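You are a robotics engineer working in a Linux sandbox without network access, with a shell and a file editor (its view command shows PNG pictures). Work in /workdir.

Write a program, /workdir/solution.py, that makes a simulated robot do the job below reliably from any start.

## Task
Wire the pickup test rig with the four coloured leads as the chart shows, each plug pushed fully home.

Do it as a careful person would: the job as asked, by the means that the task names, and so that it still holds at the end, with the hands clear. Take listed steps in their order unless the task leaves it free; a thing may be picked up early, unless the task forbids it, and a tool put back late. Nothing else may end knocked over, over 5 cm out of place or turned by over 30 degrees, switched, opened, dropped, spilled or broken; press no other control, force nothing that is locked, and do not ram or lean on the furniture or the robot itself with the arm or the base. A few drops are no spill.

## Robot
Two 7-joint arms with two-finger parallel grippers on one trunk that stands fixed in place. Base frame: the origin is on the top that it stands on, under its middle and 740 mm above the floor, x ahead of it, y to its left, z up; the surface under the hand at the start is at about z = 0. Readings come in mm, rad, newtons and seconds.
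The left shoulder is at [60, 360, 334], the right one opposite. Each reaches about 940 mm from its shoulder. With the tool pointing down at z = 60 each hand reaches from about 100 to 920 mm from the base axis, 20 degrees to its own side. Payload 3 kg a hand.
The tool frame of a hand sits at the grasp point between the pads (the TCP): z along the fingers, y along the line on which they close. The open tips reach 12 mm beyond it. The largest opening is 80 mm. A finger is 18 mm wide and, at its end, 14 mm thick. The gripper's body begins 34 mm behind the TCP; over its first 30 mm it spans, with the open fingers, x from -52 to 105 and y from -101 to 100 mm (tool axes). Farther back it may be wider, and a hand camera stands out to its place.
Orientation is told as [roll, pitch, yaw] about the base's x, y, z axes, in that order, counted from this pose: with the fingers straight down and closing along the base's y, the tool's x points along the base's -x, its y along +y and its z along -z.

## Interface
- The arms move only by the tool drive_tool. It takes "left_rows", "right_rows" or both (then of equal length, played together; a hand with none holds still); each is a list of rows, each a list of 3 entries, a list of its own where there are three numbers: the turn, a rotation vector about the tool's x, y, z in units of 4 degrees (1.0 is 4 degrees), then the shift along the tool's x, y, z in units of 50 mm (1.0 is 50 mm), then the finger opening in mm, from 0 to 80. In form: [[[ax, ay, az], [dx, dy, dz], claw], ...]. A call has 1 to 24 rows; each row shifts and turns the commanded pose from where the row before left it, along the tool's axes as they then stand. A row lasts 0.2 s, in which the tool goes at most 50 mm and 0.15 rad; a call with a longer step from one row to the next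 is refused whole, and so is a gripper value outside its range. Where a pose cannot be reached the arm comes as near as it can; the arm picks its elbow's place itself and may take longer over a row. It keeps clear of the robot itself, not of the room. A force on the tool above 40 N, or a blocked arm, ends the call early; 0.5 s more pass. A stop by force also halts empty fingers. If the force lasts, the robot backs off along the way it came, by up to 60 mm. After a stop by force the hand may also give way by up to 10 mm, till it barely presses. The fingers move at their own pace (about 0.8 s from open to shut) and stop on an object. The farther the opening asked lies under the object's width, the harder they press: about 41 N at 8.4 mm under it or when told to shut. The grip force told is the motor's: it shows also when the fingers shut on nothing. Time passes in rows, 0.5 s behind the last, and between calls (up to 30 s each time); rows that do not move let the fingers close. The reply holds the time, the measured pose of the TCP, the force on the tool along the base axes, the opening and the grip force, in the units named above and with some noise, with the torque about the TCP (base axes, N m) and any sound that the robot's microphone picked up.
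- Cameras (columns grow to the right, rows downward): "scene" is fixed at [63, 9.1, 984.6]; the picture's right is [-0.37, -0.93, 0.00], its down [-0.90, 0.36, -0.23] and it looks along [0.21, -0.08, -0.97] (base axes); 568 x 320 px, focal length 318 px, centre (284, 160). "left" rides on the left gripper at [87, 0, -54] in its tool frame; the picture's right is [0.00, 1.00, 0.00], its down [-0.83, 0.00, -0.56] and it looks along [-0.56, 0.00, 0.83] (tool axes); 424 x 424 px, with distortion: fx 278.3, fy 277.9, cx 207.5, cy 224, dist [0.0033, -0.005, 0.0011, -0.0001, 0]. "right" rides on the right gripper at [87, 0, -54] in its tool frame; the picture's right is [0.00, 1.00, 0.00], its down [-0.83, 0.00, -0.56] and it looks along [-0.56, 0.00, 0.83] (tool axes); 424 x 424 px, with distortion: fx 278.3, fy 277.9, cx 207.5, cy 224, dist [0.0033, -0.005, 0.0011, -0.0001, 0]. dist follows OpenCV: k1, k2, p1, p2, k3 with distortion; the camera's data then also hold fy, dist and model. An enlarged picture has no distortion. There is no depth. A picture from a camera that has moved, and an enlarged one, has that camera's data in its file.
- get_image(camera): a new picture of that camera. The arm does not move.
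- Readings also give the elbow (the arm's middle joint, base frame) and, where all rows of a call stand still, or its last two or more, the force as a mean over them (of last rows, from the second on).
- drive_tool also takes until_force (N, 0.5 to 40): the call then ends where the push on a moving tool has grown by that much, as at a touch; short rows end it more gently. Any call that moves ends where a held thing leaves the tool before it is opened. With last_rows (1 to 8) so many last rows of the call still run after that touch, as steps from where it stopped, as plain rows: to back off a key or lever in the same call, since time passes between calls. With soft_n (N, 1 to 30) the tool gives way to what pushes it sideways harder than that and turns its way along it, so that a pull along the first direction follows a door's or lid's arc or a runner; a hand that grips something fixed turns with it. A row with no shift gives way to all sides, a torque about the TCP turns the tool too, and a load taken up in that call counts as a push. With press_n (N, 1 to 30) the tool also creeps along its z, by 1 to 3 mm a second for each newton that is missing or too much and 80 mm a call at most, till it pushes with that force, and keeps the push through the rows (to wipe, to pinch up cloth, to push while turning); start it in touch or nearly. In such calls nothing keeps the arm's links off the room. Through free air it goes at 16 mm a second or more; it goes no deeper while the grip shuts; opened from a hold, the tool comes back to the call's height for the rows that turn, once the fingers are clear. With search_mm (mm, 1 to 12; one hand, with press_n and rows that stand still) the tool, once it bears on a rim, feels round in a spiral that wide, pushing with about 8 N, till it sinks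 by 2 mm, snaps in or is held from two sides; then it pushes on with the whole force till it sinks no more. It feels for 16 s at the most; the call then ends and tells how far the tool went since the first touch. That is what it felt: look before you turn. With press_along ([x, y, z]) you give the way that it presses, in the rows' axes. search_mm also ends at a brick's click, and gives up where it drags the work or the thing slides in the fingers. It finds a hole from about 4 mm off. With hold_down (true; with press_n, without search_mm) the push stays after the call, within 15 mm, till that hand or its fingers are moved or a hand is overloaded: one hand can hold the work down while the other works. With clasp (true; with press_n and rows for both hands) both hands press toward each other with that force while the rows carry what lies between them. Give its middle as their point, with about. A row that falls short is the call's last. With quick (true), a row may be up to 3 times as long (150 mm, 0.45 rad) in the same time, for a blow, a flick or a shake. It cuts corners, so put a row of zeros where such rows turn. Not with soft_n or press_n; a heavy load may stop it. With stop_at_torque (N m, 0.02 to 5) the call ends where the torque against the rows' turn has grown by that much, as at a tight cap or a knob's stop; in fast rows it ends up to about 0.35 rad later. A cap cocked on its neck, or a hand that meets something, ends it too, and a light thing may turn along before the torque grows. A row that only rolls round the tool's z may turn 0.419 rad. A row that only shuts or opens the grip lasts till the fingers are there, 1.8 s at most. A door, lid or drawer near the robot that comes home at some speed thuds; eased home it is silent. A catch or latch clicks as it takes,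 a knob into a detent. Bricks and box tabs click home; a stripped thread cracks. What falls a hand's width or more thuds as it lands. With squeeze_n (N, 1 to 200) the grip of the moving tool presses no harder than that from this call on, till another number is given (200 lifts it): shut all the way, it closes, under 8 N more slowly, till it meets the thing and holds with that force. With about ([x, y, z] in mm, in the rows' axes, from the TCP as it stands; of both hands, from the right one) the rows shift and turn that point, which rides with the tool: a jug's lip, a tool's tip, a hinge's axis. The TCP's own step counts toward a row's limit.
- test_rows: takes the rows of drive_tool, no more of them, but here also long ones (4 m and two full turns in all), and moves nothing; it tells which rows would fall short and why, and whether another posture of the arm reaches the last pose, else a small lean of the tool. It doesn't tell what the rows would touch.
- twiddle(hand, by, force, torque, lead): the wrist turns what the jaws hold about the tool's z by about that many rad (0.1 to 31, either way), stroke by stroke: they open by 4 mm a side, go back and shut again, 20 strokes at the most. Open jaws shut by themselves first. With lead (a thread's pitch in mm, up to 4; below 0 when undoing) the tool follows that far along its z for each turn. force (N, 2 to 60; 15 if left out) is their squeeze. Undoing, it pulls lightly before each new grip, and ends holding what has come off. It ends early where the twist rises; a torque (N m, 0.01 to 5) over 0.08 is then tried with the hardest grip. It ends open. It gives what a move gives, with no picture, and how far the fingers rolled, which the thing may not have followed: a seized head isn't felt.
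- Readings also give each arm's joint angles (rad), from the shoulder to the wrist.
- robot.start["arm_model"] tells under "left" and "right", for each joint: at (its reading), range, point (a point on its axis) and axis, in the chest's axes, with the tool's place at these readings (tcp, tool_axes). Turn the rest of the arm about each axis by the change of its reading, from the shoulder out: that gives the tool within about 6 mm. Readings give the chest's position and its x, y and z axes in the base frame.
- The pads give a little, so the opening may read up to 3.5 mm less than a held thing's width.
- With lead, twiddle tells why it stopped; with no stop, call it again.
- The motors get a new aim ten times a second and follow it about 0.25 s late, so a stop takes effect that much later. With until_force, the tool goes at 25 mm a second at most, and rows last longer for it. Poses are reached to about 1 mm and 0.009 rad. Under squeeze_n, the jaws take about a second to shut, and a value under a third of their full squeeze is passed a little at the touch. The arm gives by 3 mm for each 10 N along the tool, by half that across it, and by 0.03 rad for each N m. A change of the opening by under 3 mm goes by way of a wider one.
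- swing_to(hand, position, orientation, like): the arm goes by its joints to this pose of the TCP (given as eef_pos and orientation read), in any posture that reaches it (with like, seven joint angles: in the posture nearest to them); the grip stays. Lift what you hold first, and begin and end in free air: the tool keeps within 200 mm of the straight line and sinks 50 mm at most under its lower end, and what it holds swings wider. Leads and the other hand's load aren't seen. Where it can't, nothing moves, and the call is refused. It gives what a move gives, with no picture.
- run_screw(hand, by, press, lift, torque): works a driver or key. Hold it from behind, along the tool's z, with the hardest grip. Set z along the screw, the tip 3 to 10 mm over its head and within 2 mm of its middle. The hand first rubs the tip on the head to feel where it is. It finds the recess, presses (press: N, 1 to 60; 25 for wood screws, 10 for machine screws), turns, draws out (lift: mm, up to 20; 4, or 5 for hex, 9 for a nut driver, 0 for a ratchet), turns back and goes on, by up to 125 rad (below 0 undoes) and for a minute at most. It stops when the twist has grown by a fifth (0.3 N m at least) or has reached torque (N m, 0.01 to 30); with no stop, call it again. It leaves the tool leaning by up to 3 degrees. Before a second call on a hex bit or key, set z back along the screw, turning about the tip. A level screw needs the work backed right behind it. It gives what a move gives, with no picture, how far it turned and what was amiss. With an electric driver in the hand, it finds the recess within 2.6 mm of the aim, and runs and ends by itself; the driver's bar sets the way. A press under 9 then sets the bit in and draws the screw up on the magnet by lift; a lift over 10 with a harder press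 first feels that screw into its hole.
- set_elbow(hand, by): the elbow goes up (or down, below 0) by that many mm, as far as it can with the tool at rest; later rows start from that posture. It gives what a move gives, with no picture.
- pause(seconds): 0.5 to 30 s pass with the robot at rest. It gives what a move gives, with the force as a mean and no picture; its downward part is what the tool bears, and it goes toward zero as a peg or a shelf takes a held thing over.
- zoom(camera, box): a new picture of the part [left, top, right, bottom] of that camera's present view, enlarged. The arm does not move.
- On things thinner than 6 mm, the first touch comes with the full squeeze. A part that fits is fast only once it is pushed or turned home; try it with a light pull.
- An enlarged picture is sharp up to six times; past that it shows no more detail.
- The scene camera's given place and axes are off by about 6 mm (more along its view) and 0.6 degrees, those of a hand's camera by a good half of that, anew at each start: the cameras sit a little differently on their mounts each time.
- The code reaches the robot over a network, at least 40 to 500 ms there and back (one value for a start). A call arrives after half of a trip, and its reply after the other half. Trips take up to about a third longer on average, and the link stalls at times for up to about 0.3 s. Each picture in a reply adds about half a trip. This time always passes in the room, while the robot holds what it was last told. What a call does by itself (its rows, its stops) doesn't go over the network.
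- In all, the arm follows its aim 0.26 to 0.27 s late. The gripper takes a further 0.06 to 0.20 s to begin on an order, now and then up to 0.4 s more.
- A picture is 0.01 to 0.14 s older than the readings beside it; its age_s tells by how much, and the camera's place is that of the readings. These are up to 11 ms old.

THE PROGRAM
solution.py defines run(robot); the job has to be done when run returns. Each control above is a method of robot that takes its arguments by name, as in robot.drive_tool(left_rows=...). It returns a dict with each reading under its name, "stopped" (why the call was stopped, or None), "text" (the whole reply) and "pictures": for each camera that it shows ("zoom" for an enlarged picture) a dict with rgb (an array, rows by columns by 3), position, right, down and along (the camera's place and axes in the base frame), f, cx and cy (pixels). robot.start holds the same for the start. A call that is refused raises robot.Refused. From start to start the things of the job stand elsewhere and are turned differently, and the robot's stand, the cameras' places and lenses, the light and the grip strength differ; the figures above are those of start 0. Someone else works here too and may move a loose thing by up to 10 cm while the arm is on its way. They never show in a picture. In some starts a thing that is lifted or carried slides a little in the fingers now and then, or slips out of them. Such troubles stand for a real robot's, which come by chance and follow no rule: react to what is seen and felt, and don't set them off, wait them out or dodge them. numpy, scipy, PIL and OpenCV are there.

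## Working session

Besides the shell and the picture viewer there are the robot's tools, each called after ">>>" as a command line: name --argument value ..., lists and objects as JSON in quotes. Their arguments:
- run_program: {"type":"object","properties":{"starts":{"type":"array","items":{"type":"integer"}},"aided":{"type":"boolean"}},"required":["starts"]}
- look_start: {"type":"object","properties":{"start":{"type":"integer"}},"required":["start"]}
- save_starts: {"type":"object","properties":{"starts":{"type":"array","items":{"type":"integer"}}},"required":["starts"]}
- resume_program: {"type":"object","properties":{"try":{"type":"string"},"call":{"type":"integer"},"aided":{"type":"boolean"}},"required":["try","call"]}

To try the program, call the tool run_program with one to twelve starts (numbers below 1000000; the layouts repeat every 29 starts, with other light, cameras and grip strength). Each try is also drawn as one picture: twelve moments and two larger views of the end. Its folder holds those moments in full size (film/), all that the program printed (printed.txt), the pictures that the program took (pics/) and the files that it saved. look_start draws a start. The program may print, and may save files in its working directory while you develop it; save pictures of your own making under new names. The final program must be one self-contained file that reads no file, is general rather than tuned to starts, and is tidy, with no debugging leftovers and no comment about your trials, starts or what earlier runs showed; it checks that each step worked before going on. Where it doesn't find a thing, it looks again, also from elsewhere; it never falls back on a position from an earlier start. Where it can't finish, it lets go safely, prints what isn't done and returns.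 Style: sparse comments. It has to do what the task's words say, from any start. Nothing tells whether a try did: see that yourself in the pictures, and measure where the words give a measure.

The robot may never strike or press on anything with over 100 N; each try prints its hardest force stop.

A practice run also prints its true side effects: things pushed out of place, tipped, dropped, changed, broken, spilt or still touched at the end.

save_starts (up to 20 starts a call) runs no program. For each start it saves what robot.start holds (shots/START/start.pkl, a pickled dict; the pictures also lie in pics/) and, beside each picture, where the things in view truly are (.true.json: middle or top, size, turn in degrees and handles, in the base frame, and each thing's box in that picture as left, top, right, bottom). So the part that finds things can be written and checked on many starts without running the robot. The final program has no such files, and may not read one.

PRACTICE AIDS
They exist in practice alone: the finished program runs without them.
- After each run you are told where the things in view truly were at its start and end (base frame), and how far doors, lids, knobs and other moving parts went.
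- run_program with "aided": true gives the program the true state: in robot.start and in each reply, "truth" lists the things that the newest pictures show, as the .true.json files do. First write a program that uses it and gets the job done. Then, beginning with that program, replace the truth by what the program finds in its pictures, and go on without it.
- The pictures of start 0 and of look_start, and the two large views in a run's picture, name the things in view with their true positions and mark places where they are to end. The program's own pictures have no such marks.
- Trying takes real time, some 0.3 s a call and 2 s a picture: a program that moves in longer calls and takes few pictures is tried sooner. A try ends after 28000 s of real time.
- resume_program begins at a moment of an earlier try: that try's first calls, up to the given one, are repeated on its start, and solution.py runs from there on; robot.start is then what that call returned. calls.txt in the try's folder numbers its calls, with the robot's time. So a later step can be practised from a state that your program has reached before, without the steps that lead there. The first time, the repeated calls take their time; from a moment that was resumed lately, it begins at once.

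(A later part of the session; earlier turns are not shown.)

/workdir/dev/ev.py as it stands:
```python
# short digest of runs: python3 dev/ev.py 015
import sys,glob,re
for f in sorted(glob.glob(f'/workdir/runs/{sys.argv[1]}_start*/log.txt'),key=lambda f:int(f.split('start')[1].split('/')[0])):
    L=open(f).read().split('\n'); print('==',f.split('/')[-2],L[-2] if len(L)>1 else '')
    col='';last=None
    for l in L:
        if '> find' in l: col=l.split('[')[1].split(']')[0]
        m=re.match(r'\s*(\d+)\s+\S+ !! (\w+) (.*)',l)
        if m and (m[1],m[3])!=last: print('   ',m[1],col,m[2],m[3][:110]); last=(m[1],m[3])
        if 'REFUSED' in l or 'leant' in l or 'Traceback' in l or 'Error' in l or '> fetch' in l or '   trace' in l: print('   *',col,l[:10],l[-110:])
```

>>> run_program --starts '[0,2,7,8,13,16,17,21]' --aided true

```text
start 0: the program ran to its end; ended at 556 s after 340 calls; force stops 0; side effects: none; picture: runs/022_start0/film.png
truly, at the start (base frame, mm): red patch lead middle [102.0, 62.0, 3.0]; red jack plug middle [156.0, -63.0, 7.0], turned -141.0 degrees; red jack plug middle [190.0, -42.0, 7.0], turned 9.0 degrees; yellow patch lead middle [330.0, 149.0, 3.0]; yellow jack plug middle [279.0, 22.0, 7.0], turned 173.0 degrees; yellow jack plug middle [318.0, 12.0, 7.0], turned 179.0 degrees; blue patch lead middle [281.0, -370.0, 5.0]; blue jack plug middle [206.0, -256.0, 7.0], turned 28.0 degrees; blue jack plug middle [238.0, -239.0, 7.0], turned 24.0 degrees; white patch lead middle [283.0, -360.0, 6.0]; white jack plug middle [283.0, -230.0, 8.0], turned 172.0 degrees; white jack plug middle [316.0, -227.0, 7.0], turned 161.0 degrees; wiring chart middle [612.0, -164.0, 133.0], turned -91.0 degrees
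truly, at the end (base frame, mm): red patch lead middle [444.0, 20.0, 144.0]; red jack plug middle [410.0, 150.0, 51.0], turned -86.0 degrees; red jack plug middle [410.0, -109.0, 51.0], turned 83.0 degrees; yellow patch lead middle [361.0, -19.0, 76.0]; yellow jack plug middle [410.0, -151.0, 51.0], turned 23.0 degrees; yellow jack plug middle [410.0, 90.0, 51.0], turned 91.0 degrees; blue patch lead middle [346.0, -34.0, 141.0]; blue jack plug middle [410.0, 30.0, 51.0], turned 121.0 degrees; blue jack plug middle [410.0, -67.0, 51.0], turned 87.0 degrees; white patch lead middle [344.0, -252.0, 109.0]; white jack plug middle [410.0, -193.0, 51.0], turned -154.0 degrees; white jack plug middle [410.0, -290.0, 51.0], turned -92.0 degrees
seated 8 setbacks {'blue': 1}

start 2: the program ran to its end; ended at 963 s after 513 calls; force stops 0; side effects: none; picture: runs/022_start2/film.png
truly, at the start (base frame, mm): red patch lead middle [208.0, 126.0, 3.0]; red jack plug middle [175.0, -7.0, 7.0], turned -179.0 degrees; red jack plug middle [214.0, -11.0, 7.0], turned -29.0 degrees; yellow patch lead middle [361.0, 108.0, 3.0]; yellow jack plug middle [324.0, -10.0, 7.0], turned 153.0 degrees; yellow jack plug middle [358.0, -31.0, 7.0], turned -62.0 degrees; blue patch lead middle [265.0, -349.0, 3.0]; blue jack plug middle [204.0, -226.0, 7.0], turned 10.0 degrees; blue jack plug middle [242.0, -213.0, 7.0], turned 4.0 degrees; white patch lead middle [331.0, -311.0, 3.0]; white jack plug middle [310.0, -176.0, 7.0], turned -7.0 degrees; white jack plug middle [350.0, -175.0, 7.0], turned -7.0 degrees; wiring chart middle [597.0, -196.0, 133.0], turned -92.0 degrees
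truly, at the end (base frame, mm): red patch lead middle [362.0, 31.0, 112.0]; red jack plug middle [410.0, -109.0, 51.0], turned 6.0 degrees; red jack plug middle [410.0, 150.0, 51.0], turned 91.0 degrees; yellow patch lead middle [561.0, -446.0, 36.0]; yellow jack plug middle [529.0, -517.0, 7.0], turned 156.0 degrees; yellow jack plug middle [445.0, -321.0, 52.0], turned 63.0 degrees; blue patch lead middle [339.0, -47.0, 96.0]; blue jack plug middle [410.0, 30.0, 51.0], turned 108.0 degrees; blue jack plug middle [410.0, -67.0, 51.0], turned 87.0 degrees; white patch lead middle [339.0, -242.0, 94.0]; white jack plug middle [410.0, -290.0, 51.0], turned 83.0 degrees; white jack plug middle [410.0, -193.0, 51.0], turned 96.0 degrees
seated 7 setbacks {'white': 2, 'yellow': 8, 'blue': 1}

start 7: the program ran to its end; ended at 670 s after 411 calls; force stops 2, the hardest at 44 N; side effects: rig yellow lead is still touched; rig blue lead is still touched; picture: runs/022_start7/film.png
truly, at the start (base frame, mm): red patch lead middle [63.0, 94.0, 3.0]; red jack plug middle [110.0, -35.0, 7.0], turned -145.0 degrees; red jack plug middle [145.0, -16.0, 7.0], turned 5.0 degrees; yellow patch lead middle [198.0, 126.0, 3.0]; yellow jack plug middle [257.0, 3.0, 7.0], turned -139.0 degrees; yellow jack plug middle [290.0, 25.0, 7.0], turned -133.0 degrees; blue patch lead middle [194.0, -340.0, 3.0]; blue jack plug middle [176.0, -204.0, 7.0], turned -9.0 degrees; blue jack plug middle [216.0, -204.0, 7.0], turned -15.0 degrees; white patch lead middle [268.0, -308.0, 3.0]; white jack plug middle [264.0, -171.0, 7.0], turned -14.0 degrees; white jack plug middle [304.0, -176.0, 7.0], turned -14.0 degrees; wiring chart middle [547.0, -165.0, 133.0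], turned -95.0 degrees
truly, at the end (base frame, mm): red patch lead middle [295.0, 56.0, 43.0]; red jack plug middle [235.0, -109.0, 7.0], turned -52.0 degrees; red jack plug middle [360.0, 150.0, 51.0], turned -88.0 degrees; yellow patch lead middle [377.0, -14.0, 172.0]; yellow jack plug middle [360.0, 90.0, 51.0], turned 91.0 degrees; yellow jack plug middle [360.0, -150.0, 55.0], turned 141.0 degrees; blue patch lead middle [379.0, -12.0, 190.0]; blue jack plug middle [382.0, 69.0, 86.0], turned -156.0 degrees; blue jack plug middle [360.0, -67.0, 51.0], turned 73.0 degrees; white patch lead middle [295.0, -258.0, 128.0]; white jack plug middle [360.0, -290.0, 51.0], turned 91.0 degrees; white jack plug middle [360.0, -193.0, 51.0], turned 57.0 degrees; wiring chart middle [547.0, -165.0, 133.0], turned -95.0 degrees; pickup cover middle [335.0, 355.0, 17.0], turned -90.0 degrees; pole piece board middle [275.0, 355.0, 7.0], turned -90.0 degrees
47, in swing
    self.arrive(reply, (tcp, axes))
    ~~~~~~~~~~~^^^^^^^^^^^^^^^^^^^^
  File "solution.py", line 652, in arrive
    raise Trouble(f"the {self.name} hand was stopped: {reply['stopped']}")
<run_path>.Trouble: the left hand was stopped: stopped (left hand): the force on the tool passed its limit at 44 N (the readings are from after the stop); the commanded pose is now the measured one

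start 8: the program ran to its end; ended at 614 s after 365 calls; force stops 0; side effects: none; picture: runs/022_start8/film.png
truly, at the start (base frame, mm): red patch lead middle [238.0, 119.0, 3.0]; red jack plug middle [173.0, -1.0, 7.0], turned 167.0 degrees; red jack plug middle [210.0, -15.0, 7.0], turned -43.0 degrees; yellow patch lead middle [326.0, 111.0, 3.0]; yellow jack plug middle [286.0, -20.0, 7.0], turned 178.0 degrees; yellow jack plug middle [325.0, -26.0, 7.0], turned -176.0 degrees; blue patch lead middle [230.0, -289.0, 4.0]; blue jack plug middle [214.0, -157.0, 7.0], turned -11.0 degrees; blue jack plug middle [258.0, -151.0, 7.0], turned 1.0 degrees; white patch lead middle [241.0, -308.0, 5.0]; white jack plug middle [309.0, -189.0, 7.0], turned 99.0 degrees; white jack plug middle [341.0, -215.0, 7.0], turned 143.0 degrees; wiring chart middle [612.0, -139.0, 133.0], turned -94.0 degrees
truly, at the end (base frame, mm): red patch lead middle [362.0, 31.0, 108.0]; red jack plug middle [410.0, -109.0, 51.0], turned 9.0 degrees; red jack plug middle [410.0, 150.0, 51.0], turned 94.0 degrees; yellow patch lead middle [364.0, -19.0, 72.0]; yellow jack plug middle [410.0, -151.0, 51.0], turned 14.0 degrees; yellow jack plug middle [410.0, 90.0, 51.0], turned 95.0 degrees; blue patch lead middle [343.0, -48.0, 96.0]; blue jack plug middle [410.0, 30.0, 51.0], turned 137.0 degrees; blue jack plug middle [410.0, -67.0, 51.0], turned 93.0 degrees; white patch lead middle [344.0, -273.0, 117.0]; white jack plug middle [410.0, -193.0, 51.0], turned 134.0 degrees; white jack plug middle [410.0, -290.0, 51.0], turned 79.0 degrees
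seated 8 setbacks {'white': 1}

start 13: the program ran to its end; ended at 601 s after 347 calls; force stops 1, the hardest at 40 N; side effects: none; picture: runs/022_start13/film.png
truly, at the start (base frame, mm): red patch lead middle [159.0, 150.0, 3.0]; red jack plug middle [197.0, 18.0, 7.0], turned -148.0 degrees; red jack plug middle [233.0, 35.0, 7.0], turned 2.0 degrees; yellow patch lead middle [302.0, 142.0, 3.0]; yellow jack plug middle [314.0, 6.0, 7.0], turned -160.0 degrees; yellow jack plug middle [353.0, 15.0, 7.0], turned -153.0 degrees; blue patch lead middle [212.0, -248.0, 4.0]; blue jack plug middle [201.0, -109.0, 7.0], turned 177.0 degrees; blue jack plug middle [239.0, -117.0, 7.0], turned 177.0 degrees; white patch lead middle [243.0, -233.0, 6.0]; white jack plug middle [272.0, -110.0, 8.0], turned 161.0 degrees; white jack plug middle [306.0, -107.0, 7.0], turned 153.0 degrees; wiring chart middle [613.0, 6.0, 133.0], turned -88.0 degrees
truly, at the end (base frame, mm): red patch lead middle [366.0, 30.0, 123.0]; red jack plug middle [410.0, -109.0, 51.0], turned 20.0 degrees; red jack plug middle [410.0, 150.0, 51.0], turned 79.0 degrees; yellow patch lead middle [373.0, -20.0, 76.0]; yellow jack plug middle [410.0, 90.0, 51.0], turned 88.0 degrees; yellow jack plug middle [410.0, -151.0, 51.0], turned 125.0 degrees; blue patch lead middle [380.0, -75.0, 110.0]; blue jack plug middle [410.0, -67.0, 51.0], turned -81.0 degrees; blue jack plug middle [410.0, 30.0, 51.0], turned 117.0 degrees; white patch lead middle [377.0, -200.0, 108.0]; white jack plug middle [410.0, -290.0, 51.0], turned -155.0 degrees; white jack plug middle [410.0, -193.0, 51.0], turned -98.0 degrees
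seated 8 setbacks {'yellow': 1}

start 16: the program ran to its end; ended at 885 s after 525 calls; force stops 0; side effects: none; picture: runs/022_start16/film.png
truly, at the start (base frame, mm): red patch lead middle [264.0, 74.0, 5.0]; red jack plug middle [176.0, -34.0, 7.0], turned -27.0 degrees; red jack plug middle [214.0, -50.0, 7.0], turned -34.0 degrees; yellow patch lead middle [301.0, 125.0, 4.0]; yellow jack plug middle [319.0, -11.0, 7.0], turned -170.0 degrees; yellow jack plug middle [358.0, 1.0, 7.0], turned -162.0 degrees; blue patch lead middle [217.0, -427.0, 3.0]; blue jack plug middle [213.0, -290.0, 7.0], turned -16.0 degrees; blue jack plug middle [253.0, -294.0, 7.0], turned -28.0 degrees; white patch lead middle [288.0, -323.0, 3.0]; white jack plug middle [321.0, -189.0, 7.0], turned -35.0 degrees; white jack plug middle [355.0, -210.0, 7.0], turned 153.0 degrees; wiring chart middle [626.0, -144.0, 133.0], turned -89.0 degrees
truly, at the end (base frame, mm): red patch lead middle [366.0, -24.0, 94.0]; red jack plug middle [410.0, -159.0, 51.0], turned -7.0 degrees; red jack plug middle [410.0, 100.0, 51.0], turned 102.0 degrees; yellow patch lead middle [364.0, -105.0, 76.0]; yellow jack plug middle [410.0, 40.0, 51.0], turned 100.0 degrees; yellow jack plug middle [410.0, -201.0, 51.0], turned -60.0 degrees; blue patch lead middle [360.0, -106.0, 67.0]; blue jack plug middle [410.0, -20.0, 51.0], turned 116.0 degrees; blue jack plug middle [410.0, -117.0, 51.0], turned 90.0 degrees; white patch lead middle [446.0, -342.0, 78.0]; white jack plug middle [410.0, -243.0, 51.0], turned 91.0 degrees; white jack plug middle [410.0, -340.0, 51.0], turned 99.0 degrees
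seated 8 setbacks {'white': 2, 'yellow': 4, 'blue': 1}

start 17: the program ran to its end; ended at 717 s after 366 calls; force stops 1, the hardest at 51 N; side effects: none; picture: runs/022_start17/film.png
truly, at the start (base frame, mm): red patch lead middle [190.0, 58.0, 5.0]; red jack plug middle [154.0, -71.0, 8.0], turned 10.0 degrees; red jack plug middle [207.0, -74.0, 7.0], turned -174.0 degrees; yellow patch lead middle [302.0, 127.0, 3.0]; yellow jack plug middle [317.0, -7.0, 7.0], turned -111.0 degrees; yellow jack plug middle [354.0, 0.0, 7.0], turned -126.0 degrees; blue patch lead middle [276.0, -334.0, 3.0]; blue jack plug middle [210.0, -214.0, 7.0], turned 11.0 degrees; blue jack plug middle [248.0, -200.0, 7.0], turned 5.0 degrees; white patch lead middle [358.0, -304.0, 24.0]; white jack plug middle [305.0, -186.0, 7.0], turned -158.0 degrees; white jack plug middle [343.0, -171.0, 7.0], turned -157.0 degrees; wiring chart middle [617.0, -187.0, 133.0], turned -93.0 degrees
truly, at the end (base frame, mm): red patch lead middle [387.0, -28.0, 137.0]; red jack plug middle [410.0, -159.0, 51.0], turned -40.0 degrees; red jack plug middle [410.0, 100.0, 51.0], turned -88.0 degrees; yellow patch lead middle [368.0, -76.0, 90.0]; yellow jack plug middle [410.0, 40.0, 51.0], turned 89.0 degrees; yellow jack plug middle [410.0, -201.0, 51.0], turned 143.0 degrees; blue patch lead middle [329.0, -75.0, 111.0]; blue jack plug middle [410.0, -117.0, 51.0], turned 87.0 degrees; blue jack plug middle [410.0, -20.0, 51.0], turned 8.0 degrees; white patch lead middle [370.0, -323.0, 66.0]; white jack plug middle [410.0, -340.0, 51.0], turned 135.0 degrees; white jack plug middle [410.0, -243.0, 51.0], turned 95.0 degrees
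seated 8 setbacks {'yellow': 1, 'red': 1}

start 21: the program ran to its end; ended at 573 s after 376 calls; force stops 0; side effects: none; picture: runs/022_start21/film.png
truly, at the start (base frame, mm): red patch lead middle [209.0, 125.0, 3.0]; red jack plug middle [219.0, -12.0, 7.0], turned -160.0 degrees; red jack plug middle [258.0, -3.0, 7.0], turned -10.0 degrees; yellow patch lead middle [326.0, 117.0, 3.0]; yellow jack plug middle [314.0, -19.0, 7.0], turned -170.0 degrees; yellow jack plug middle [354.0, -17.0, 7.0], turned -164.0 degrees; blue patch lead middle [297.0, -320.0, 3.0]; blue jack plug middle [211.0, -209.0, 7.0], turned 22.0 degrees; blue jack plug middle [257.0, -193.0, 7.0], turned -44.0 degrees; white patch lead middle [348.0, -267.0, 4.0]; white jack plug middle [312.0, -138.0, 7.0], turned -161.0 degrees; white jack plug middle [357.0, -127.0, 7.0], turned -175.0 degrees; wiring chart middle [604.0, -63.0, 133.0], turned -93.0 degrees; pickup cover middle [385.0, 355.0, 17.0], turned -90.0 degrees
truly, at the end (base frame, mm): red patch lead middle [374.0, 28.0, 116.0]; red jack plug middle [410.0, 150.0, 51.0], turned 88.0 degrees; red jack plug middle [410.0, -109.0, 51.0], turned 102.0 degrees; yellow patch lead middle [374.0, -25.0, 76.0]; yellow jack plug middle [410.0, 90.0, 51.0], turned 88.0 degrees; yellow jack plug middle [410.0, -151.0, 51.0], turned 115.0 degrees; blue patch lead middle [331.0, -36.0, 62.0]; blue jack plug middle [410.0, 30.0, 51.0], turned 124.0 degrees; blue jack plug middle [410.0, -67.0, 51.0], turned 94.0 degrees; white patch lead middle [443.0, -283.0, 75.0]; white jack plug middle [410.0, -193.0, 51.0], turned 92.0 degrees; white jack plug middle [410.0, -290.0, 51.0], turned 57.0 degrees
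seated 8 setbacks {'white': 1, 'red': 2}
```

```bash
cd /workdir; wc -l src/*.py dev/debug.py; python3 dev/ev.py 022
```

```text
   99 src/a_geom.py
   86 src/b_view.py
   88 src/c_rig.py
  156 src/d_plug.py
   32 src/d_trace.py
  106 src/e_arm.py
  195 src/f_hand.py
   92 src/g_grasp.py
  371 src/h_job.py
   87 dev/debug.py
 1312 total
== 022_start0 340 555.6 real 1247
   * blue 212 331.6  212 331.6 > fetch [blue]
   * blue 221 345.9  221 345.9    trace 246 [ 238.7 -233.     6.5] [ 414.4 -208.4   88.6] [ 6.  5.  8. 17. 28. 35. 45. 67. 89.]
== 022_start2 513 962.8 real 1768
   * white  74 111.6   74 111.6 > fetch [white]
   * white  87 132.3   87 132.3    trace 240 [ 357.1 -216.2    5.3] [ 329.7 -399.4    1.9] [ 5.  7.  7.  6. 25. 43. 42. 21.]
   * white 105 175.6  105 175.6 > fetch [white]
   * white 116 193.4  116 193.4    trace 216 [ 352.2 -211.1    7.3] [ 315.8 -403.2    1.3] [7. 5. 3. 1. 3. 3. 2. 1.]
   * yellow 204 351.6  204 351.6 > fetch [yellow]
   * yellow 213 367.6  213 367.6    trace 246 [365.3  -1.8   5.3] [293.7 158.9  39.6] [ 5.  6.  9. 18. 29. 36. 41. 38. 40.]
   * yellow 230 408.1  230 408.1 > fetch [yellow]
   * yellow 239 421.7  239 421.7    trace 246 [ 458.3 -286.5   51.8] [ 399.4 -426.9   24.6] [52. 50. 40. 23.  7.  2.  1. 13. 25.]
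   * yellow 263 481.6  263 481.6 > fetch [yellow]
   * yellow 272 498.9  272 498.9    trace 6 [ 475.1 -329.5    8.6] [ 475.1 -329.5    8.6] [9.]
    272 yellow tow the yellow cable cannot be gripped
    331 blue hand_over the plug was not handed over
    333 blue wire the plug was not handed over
   * yellow 450 815.3  450 815.3 > fetch [yellow]
   * yellow 459 827.4  459 827.4    trace 126 [ 478.  -341.8   44.9] [ 531.1 -417.     7.1] [45. 51. 53. 33.  7.]
    464 yellow come_down the fingers came down on something
    466 yellow tow the fingers came down on something
   * yellow 471 861.7  471 861.7 > fetch [yellow]
   * yellow 480 874.5  480 874.5    trace 6 [411.9  89.2  85.7] [411.9  89.2  85.7] [86.]
    480 yellow tow the yellow cable cannot be gripped
   * yellow 482 874.5  482 874.5 > fetch [yellow]
   * yellow 491 913.2  491 913.2    trace 6 [ 475.  -329.9    6.6] [ 475.  -329.9    6.6] [7.]
    491 yellow tow the yellow cable cannot be gripped
   * yellow 493 913.2  493 913.2 > fetch [yellow]
   * yellow 502 938.7  502 938.7    trace 126 [ 478.9 -341.8   44.8] [ 531.6 -416.     4. ] [45. 53. 48. 29.  4.]
    502 yellow tow the yellow cable cannot be gripped
   * yellow 504 938.7  504 938.7 > fetch [yellow]
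   * yellow 513 962.8  513 962.8    trace 6 [411.9  89.2  85.7] [411.9  89.2  85.7] [86.]
    513 yellow tow the yellow cable cannot be gripped
== 022_start7 411 669.7 real 1425
   * white  76 114.2   76 114.2 > fetch [white]
   * white  87 130.3   87 130.3    trace 240 [ 314.8 -212.1    5.1] [ 285.7 -402.     3.1] [ 5.  5.  3.  9. 32. 36. 15.  1.]
    97 white tow the left hand was stopped: stopped in row 2 (left hand): the force on the tool passed its limit at 40 N (the r
    233 blue insert the right arm cannot reach [360. -67. 197.]
    235 blue wire the right arm cannot reach [360. -67. 197.]
   * blue 294 464.5  294 464.5 > fetch [blue]
   * red 390 610.4  390 610.4 > fetch [red]
   * red 399 629.1  399 629.1    trace 246 [146.8 -15.4   6. ] [272.3 132.3  42. ] [ 6.  7.  7.  8.  9.  3.  2. 14. 42.]
    411 red recover the left hand was stopped: stopped (left hand): the force on the tool passed its limit at 44 N (the readings a
   * red Traceback  Traceback (most recent call last):
== 022_start8 360 613.7 real 1367
   * white  49  72.8  USED swing_to [ 379.3 -284.2  239.1] [-0.   0.3  0.1  2.1  0.2  1.9 -1.5] it found no way there; nothing moved
   * white  50  74.7  USED swing_to [ 379.3 -284.2  239.1] [-0.   0.3  0.1  2.1  0.2  1.9 -1.5] it found no way there; nothing moved
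   * white  51  76.3  USED swing_to [ 379.3 -284.2  239.1] [-0.   0.3  0.1  2.1  0.2  1.9 -1.5] it found no way there; nothing moved
   * white  52  78.2  USED swing_to [ 379.3 -284.2  239.1] [-0.   0.3  0.1  2.1  0.2  1.9 -1.5] it found no way there; nothing moved
   * white  53  79.7  USED swing_to [ 379.3 -284.2  239.1] [-0.   0.3  0.1  2.1  0.2  1.9 -1.5] it found no way there; nothing moved
    53 white hand_over the right arm found no way
    55 white wire the right arm found no way
== 022_start13 347 601.1 real 1302
   * yellow 144 232.3  144 232.3 > fetch [yellow]
   * yellow 153 247.8  153 247.8    trace 246 [365.8  50.4   8.5] [337.7 215.   56.9] [ 9.  4.  2. 12. 17. 20. 26. 41. 57.]
== 022_start16 523 884.6 real 1812
   * white  70 101.9   70 101.9 > fetch [white]
   * white  87 118.8   87 118.8    trace 240 [ 357.1 -247.2    7.2] [ 390.7 -437.2   34.8] [ 7. 18. 31. 43. 56. 67. 74. 55.]
   * white  88 137.7  USED swing_to [ 392.1 -359.4  166.7] [ 1.1  1.  -0.   0.9  0.   1.2 -0.1] it found no way there; nothing moved
   * white  89 139.7  USED swing_to [ 392.1 -359.4  166.7] [ 1.1  1.  -0.   0.9  0.   1.2 -0.1] it found no way there; nothing moved
   * white 107 162.5  107 162.5 > fetch [white]
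   * white 120 179.7  120 179.7    trace 246 [ 351.  -243.8    8.5] [ 348.8 -380.2   64.4] [ 8. 15. 26. 38. 51. 57. 61. 59. 64.]
   * yellow 209 334.8  209 334.8 > fetch [yellow]
   * yellow 218 348.5  218 348.5    trace 246 [371.5  27.3   5. ] [290.8 115.6  45.2] [ 5. 12. 12.  3.  4. 13. 18. 32. 45.]
   * yellow 235 384.1  235 384.1 > fetch [yellow]
   * yellow 244 397.7  244 397.7    trace 246 [369.3  21.1   7.3] [291.6  78.6  41.1] [ 7.  3.  2.  3.  7. 11. 17. 29. 41.]
   * yellow 261 434.4  261 434.4 > fetch [yellow]
   * yellow 270 448.6  270 448.6    trace 246 [357.1   5.8   6.1] [291.5  79.9  26.9] [ 6.  3.  2.  1.  1.  1.  2. 12. 27.]
   * blue 333 543.6  333 543.6 > fetch [blue]
   * blue 342 561.4  61.4    trace 246 [ 241.9 -260.1    7.1] [ 419.5 -274.9  103.7] [  7.   5.  10.  22.  38.  50.  60.  83. 104.]
   * yellow 466 776.0  466 776.0 > fetch [yellow]
   * yellow 476 789.9  476 789.9    trace 246 [317.9 -18.    4.1] [294.7 -28.2  87.9] [  4.   9.  28.  53.  81. 107. 116. 103.  88.]
== 022_start17 366 716.6 real 1463
   * yellow 155 281.1  155 281.1 > fetch [yellow]
   * yellow 164 302.3  164 302.3    trace 246 [368.2  39.6   7.3] [342.7 170.6  93.4] [ 7.  6. 12. 23. 38. 54. 66. 84. 93.]
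    291 red pick the left hand was stopped: stopped (left hand): the force on the tool passed its limit at 51 N (the readings a
    293 red wire the left hand was stopped: stopped (left hand): the force on the tool passed its limit at 51 N (the readings a
== 022_start21 376 573.1 real 1264
   * white  70  99.3   70  99.3 > fetch [white]
   * white  81 114.8   81 114.8    trace 246 [ 365.2 -160.2    6.4] [ 330.6 -320.2   67.6] [ 6.  3. 11. 15. 19. 30. 42. 48. 68.]
    281 red come_down the fingers came down on something
    283 red pick the fingers came down on something
    299 red come_down the fingers came down on something
    301 red pick the fingers came down on something
```

```bash
cd /workdir && cat src/a_geom.py src/b_view.py src/c_rig.py
```

```text
"""Wires the pickup test rig as its chart shows.

One hand lifts a plug by its shaft, the other takes it by the barrel and pushes it into the socket.
Lengths are in mm, in the base frame unless said otherwise.
"""
import collections
import contextlib
import functools
import heapq
import itertools

import cv2
import numpy as np
from scipy.optimize import least_squares
from scipy.spatial.transform import Rotation

X, Y, Z = np.eye(3)
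DOWN = np.diag([-1.0, 1.0, -1.0])

# The plug along its axis, counted from its middle toward the tip.
TIP, BARREL_FRONT, BARREL_REAR, TAIL = 36.0, 8.0, -26.0, -36.0
BARREL_MIDDLE, BARREL_R, SHAFT_R = -9.0, 7.0, 3.2
CABLE_LENGTH, CABLE_STEP = 400.0, 6.0

# The rig in its own frame: x away from the robot, y along the row of sockets.
SOCKET_Z = 43.0
SOCKET_Y = np.array([220.0, 160, 100, 3, -39, -81, -123, -220])
RIG_BOXES = np.array([
    [[-31, 54, 0], [101, 266, 44]], [[-35, -146, 0], [76, 21, 44]], [[-35, -266, 0], [74, -177, 44]],
    [[22, 58, 0], [96, 262, 58]], [[35, -127, 0], [65, -97, 64]]], float)
CHART_FOOT, CHART_TOP = 85.0, 285.0


class Trouble(Exception):
    """A step did not work out."""


class Refusal(Trouble):
    """The robot would not make a move."""


def unit(v):
    v = np.asarray(v, float)
    return v / (np.linalg.norm(v, axis=-1, keepdims=True) + 1e-12)


def spin(vector):
    return Rotation.from_rotvec(vector).as_matrix()


def turn(axis, degrees):
    return cv2.Rodrigues(unit(axis) * np.radians(degrees))[0]


def frame(z, x):
    z = unit(z)
    x = unit(x - z * (x @ z))
    return np.column_stack([x, np.cross(z, x), z])


def upright(yaw=0.0, pitch=0.0):
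    """Tool axes with the fingers down; a positive pitch points them toward the camera's side."""
    return turn(Z, yaw) @ turn(Y, pitch) @ DOWN


def angle_between(a, b):
    return np.degrees(np.linalg.norm(Rotation.from_matrix(a.T @ b).as_rotvec()))


def box_distance(points, boxes):
    gap = np.maximum(boxes[:, 0] - points[..., None, :], points[..., None, :] - boxes[:, 1])
    return (np.linalg.norm(np.maximum(gap, 0), axis=-1) + np.minimum(gap.max(-1), 0)).min(-1)


def segment_distance(points, a, b):
    t = np.clip((points - a) @ (b - a) / ((b - a) @ (b - a)), 0, 1)
    return np.linalg.norm(points - a - t[..., None] * (b - a), axis=-1)


def hand_boxes(gap):
    """The hand in its tool frame; the first six boxes are the fingers."""
    g = gap / 2
    finger = [[[-9, g, -7], [9, g + 14, 11.8]], [[-10, g + 5, -20], [10, g + 20, -7]],
              [[-11, g + 9, -36], [11, g + 26, -20]]]
    other = [[[a[0], -b[1], a[2]], [b[0], -a[1], b[2]]] for a, b in finger]
    body = [[[-23, -101, -105], [23, 101, -35]], [[-52, -17, -88], [-23, 17, -43]],
            [[76, -14, -86], [112, 14, -49]], [[23, -10, -100], [90, 10, -72]], [[-44, -44, -260], [44, 44, -105]]]
    return np.array(finger + other + body, float)


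def surface_points(boxes, step=8.0):
    points = []
    for low, high in boxes:
        axes = [np.linspace(a, b, int(np.ceil((b - a) / step)) + 1) for a, b in zip(low, high)]
        grid = np.stack(np.meshgrid(*axes), -1).reshape(-1, 3)
        points.append(grid[((grid == low) | (grid == high)).any(1)])
    return np.vstack(points)


class Camera:
    """A hand camera: its lens, its seat in the tool frame and the colour in which it sees the table."""

    def __init__(self, picture, tcp, axes):
        self.f = picture["f"]
        self.centre = np.array([picture["cx"], picture["cy"]])
        self.size = np.array(picture["rgb"].shape[1::-1])
        seat = np.column_stack([picture[k] for k in ("right", "down", "along")])
        self.axes = Rotation.from_matrix(axes.T @ seat).as_matrix()
        self.place = axes.T @ (picture["position"] - tcp)
        self.grey = np.full(3, 110.0)


class View:
    """A picture with the poses that both hands had; the first of them carried the camera."""

    def __init__(self, picture, camera, hands):
        self.rgb, self.f = picture["rgb"], picture["f"]
        self.centre = np.array([picture["cx"], picture["cy"]])
        self.camera, self.hands = camera, hands
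        self.tcp, self.tool = hands[0][:2]
        self.maps, self.plugs = {}, {}

    @property
    def eye(self):
        return self.tcp + self.tool @ self.camera.place

    @property
    def axes(self):
        return self.tool @ self.camera.axes

    def project(self, points):
        d = (points - self.eye) @ self.axes
        return self.centre + self.f * d[..., :2] / np.maximum(d[..., 2:], 1e-3)

    def at_height(self, pixels, z):
        flat = (pixels - self.centre) / self.f
        ray = np.concatenate([flat, np.ones_like(flat[..., :1])], -1) @ self.axes.T
        return self.eye + ray * (z - self.eye[2]) / np.minimum(ray[..., 2:], -1e-3)

    def sample(self, image, points, mode=cv2.INTER_LINEAR):
        """The image at a two-dimensional array of points."""
        return cv2.remap(image, self.project(points).astype(np.float32), None, mode, borderMode=cv2.BORDER_REPLICATE)

    def frames(self, points, border=2):
        pixels = self.project(points)
        return ((pixels > border) & (pixels < np.array(self.rgb.shape[1::-1]) - 1 - border)).all(-1)

    def sees(self, points, border=2):
        """Which points lie in the picture with no hand in front of them."""
        seen = self.frames(points, border)
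        for tcp, tool, gap in self.hands:
            boxes = hand_boxes(gap)[:8 if tcp is self.tcp else None]
            eye = (self.eye - tcp) @ tool
            ray = ((points - self.eye) @ tool)[..., None, :] + 1e-9
            for low, high in boxes:
                t = np.stack([low - eye, high - eye]) / ray
                enter, leave = t.min(-2).max(-1), t.max(-2).min(-1)
                seen &= ~((enter < leave) & (enter < 1) & (leave > 0))
        return seen

    def map(self, name):
        """How much each pixel looks like a lead's colour or like black: about 0 for the table, 1 for a match."""
        if name not in self.maps:
            rgb = cv2.GaussianBlur(self.rgb.astype(np.float32), (0, 0), 0.6) / self.camera.grey.astype(np.float32)
            r, g, b = np.moveaxis(np.log(rgb + 0.06), -1, 0)
            low, high = np.minimum(np.minimum(r, g), b), np.maximum(np.maximum(r, g), b)
            self.maps = {
                "red": ramp(r - g, 0.25, 0.75),
                "yellow": ramp(g - b, 0.4, 0.9) * ramp(r - g, 0.65, 0.45) * ramp(r - g, -0.15, 0.0),
                "blue": ramp(b - g, 0.12, 0.42),
                "white": 2 * (low - 0.1) - 2 * ramp(high - low, 0.2, 0.5) * np.maximum(low, 0),
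                "black": ramp(high, -0.25, -0.75),
                "light": (r + g + b) / 3}
        return self.maps[name]


def ramp(value, zero, one):
    return np.clip((value - zero) / (one - zero), 0, 1)


def level_grid(xs, ys, z):
    x, y = np.meshgrid(xs, ys, indexing="ij")
    return np.stack([x, y, np.full_like(x, z)], -1)


class Rig:
    def __init__(self, x, y, yaw):
        self.origin, self.yaw, self.axes = np.array([x, y, 0.0]), yaw, turn(Z, yaw)
        self.sockets = self.to_base(np.array([[0, along, SOCKET_Z] for along in SOCKET_Y]))

    def to_base(self, points):
        return self.origin + np.asarray(points, float) @ self.axes.T

    def to_rig(self, points):
        return (points - self.origin) @ self.axes

    def distance(self, points):
        return box_distance(self.to_rig(points), RIG_BOXES)


def hole_scores(view, grid, step):
    """How much each grid point looks like a hole that is darker than its nut all the way round."""
    light = cv2.GaussianBlur(view.sample(view.map("light"), grid, cv2.INTER_CUBIC), (0, 0), 0.4 / step)
    n = int(7 / step)
    y, x = np.mgrid[-n:n + 1, -n:n + 1] * step
    radius, bearing = np.hypot(x, y), np.arctan2(y, x)
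    scores = []
    for k in range(8):
        sector = np.cos(bearing - k * np.pi / 4) > 0.9
        nut = sector & (radius > 4.3) & (radius < 5.9)
        hole = sector & (radius < 3.0) | (radius < 1.2)
        scores.append(cv2.filter2D(light, -1, (nut / nut.sum() - hole / hole.sum()).astype(np.float32)))
    return np.sort(scores, 0)[:3].mean(0)


def find_rig(view):
    grid = level_grid(np.arange(240.0, 620), np.arange(-560.0, 440), SOCKET_Z)
    scores = np.clip(cv2.dilate(hole_scores(view, grid, 1.0), np.ones((5, 5))), 0, 1) * view.frames(grid, 8)
    scores, grid = cv2.GaussianBlur(scores.astype(np.float32), (0, 0), 1)[::2, ::2], grid[::2, ::2]
    best = (0.0, None)
    for yaw in np.arange(-20, 20.1, 0.5):
        shifts = SOCKET_Y[:, None] * turn(Z, yaw)[:2, 1] / 2
        total = sum(cv2.warpAffine(scores, np.array([[1, 0, -dy], [0, 1, -dx]]), scores.shape[::-1])
                    for dx, dy in shifts)
        top = np.unravel_index(total.argmax(), total.shape)
        if total[top] > best[0]:
            best = (total[top], Rig(*grid[top][:2], yaw))
    return best[1] if best[0] > 3.8 else None


def find_hole(view, near, reach):
    """The pixel of the socket hole within reach of a point, or None."""
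    if not view.sees(near + np.array([[6, 6, 0], [6, -6, 0], [-6, 6, 0], [-6, -6, 0]]), 4).all():
        return None
    offsets = np.arange(-reach - 8, reach + 8.1, 0.25)
    grid = level_grid(near[0] + offsets, near[1] + offsets, SOCKET_Z)
    scores = hole_scores(view, grid, 0.25) * (np.linalg.norm(grid - near, axis=-1) < reach + 1.5)
    top = np.unravel_index(scores.argmax(), scores.shape)
    if scores[top] < 0.4 or np.linalg.norm(grid[top] - near) > reach:
        return None
    weight = np.clip(scores - 0.8 * scores[top], 0, None) * (np.linalg.norm(grid - grid[top], axis=-1) < 2.5)
    return view.project((grid * weight[..., None]).sum((0, 1)) / weight.sum())


def calibrate(views, rig):
    """Fits the seats of the cameras and the place of the rig to the socket holes in all views."""
    cameras = list(dict.fromkeys(view.camera for view in views))
    given = [(camera.place, camera.axes) for camera in cameras]

    def place(x):
        for camera, (seat, axes), change in zip(cameras, given, x[3:].reshape(-1, 6)):
            camera.place, camera.axes = seat + 4 * change[:3], axes @ spin(0.006 * change[3:])
        return Rig(*x[:3])

    def misses(x):
        sockets = place(x).sockets
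        return np.array([view.at_height(pixel, SOCKET_Z)[:2] - sockets[k, :2] for view, k, pixel in holes])

    x = np.r_[rig.origin[:2], rig.yaw, np.zeros(6 * len(cameras))]
    for reach in (14, 3):
        sockets = place(x).sockets
        holes = [(view, k, find_hole(view, socket, reach)) for view in views for k, socket in enumerate(sockets)]
        holes = [hole for hole in holes if hole[2] is not None]
        if len(holes) < 6:
            break
        x = least_squares(lambda x: np.r_[misses(x).ravel() / 0.2, x[3:]], x, loss="soft_l1").x
    good = [hole for hole, miss in zip(holes, misses(x)) if np.linalg.norm(miss) < 0.8]
    if len({k for _, k, _ in good}) < 6 or any(sum(v.camera is c for v, _, _ in good) < 10 for c in cameras):
        place(np.zeros_like(x))
        return None
    return place(x)
```

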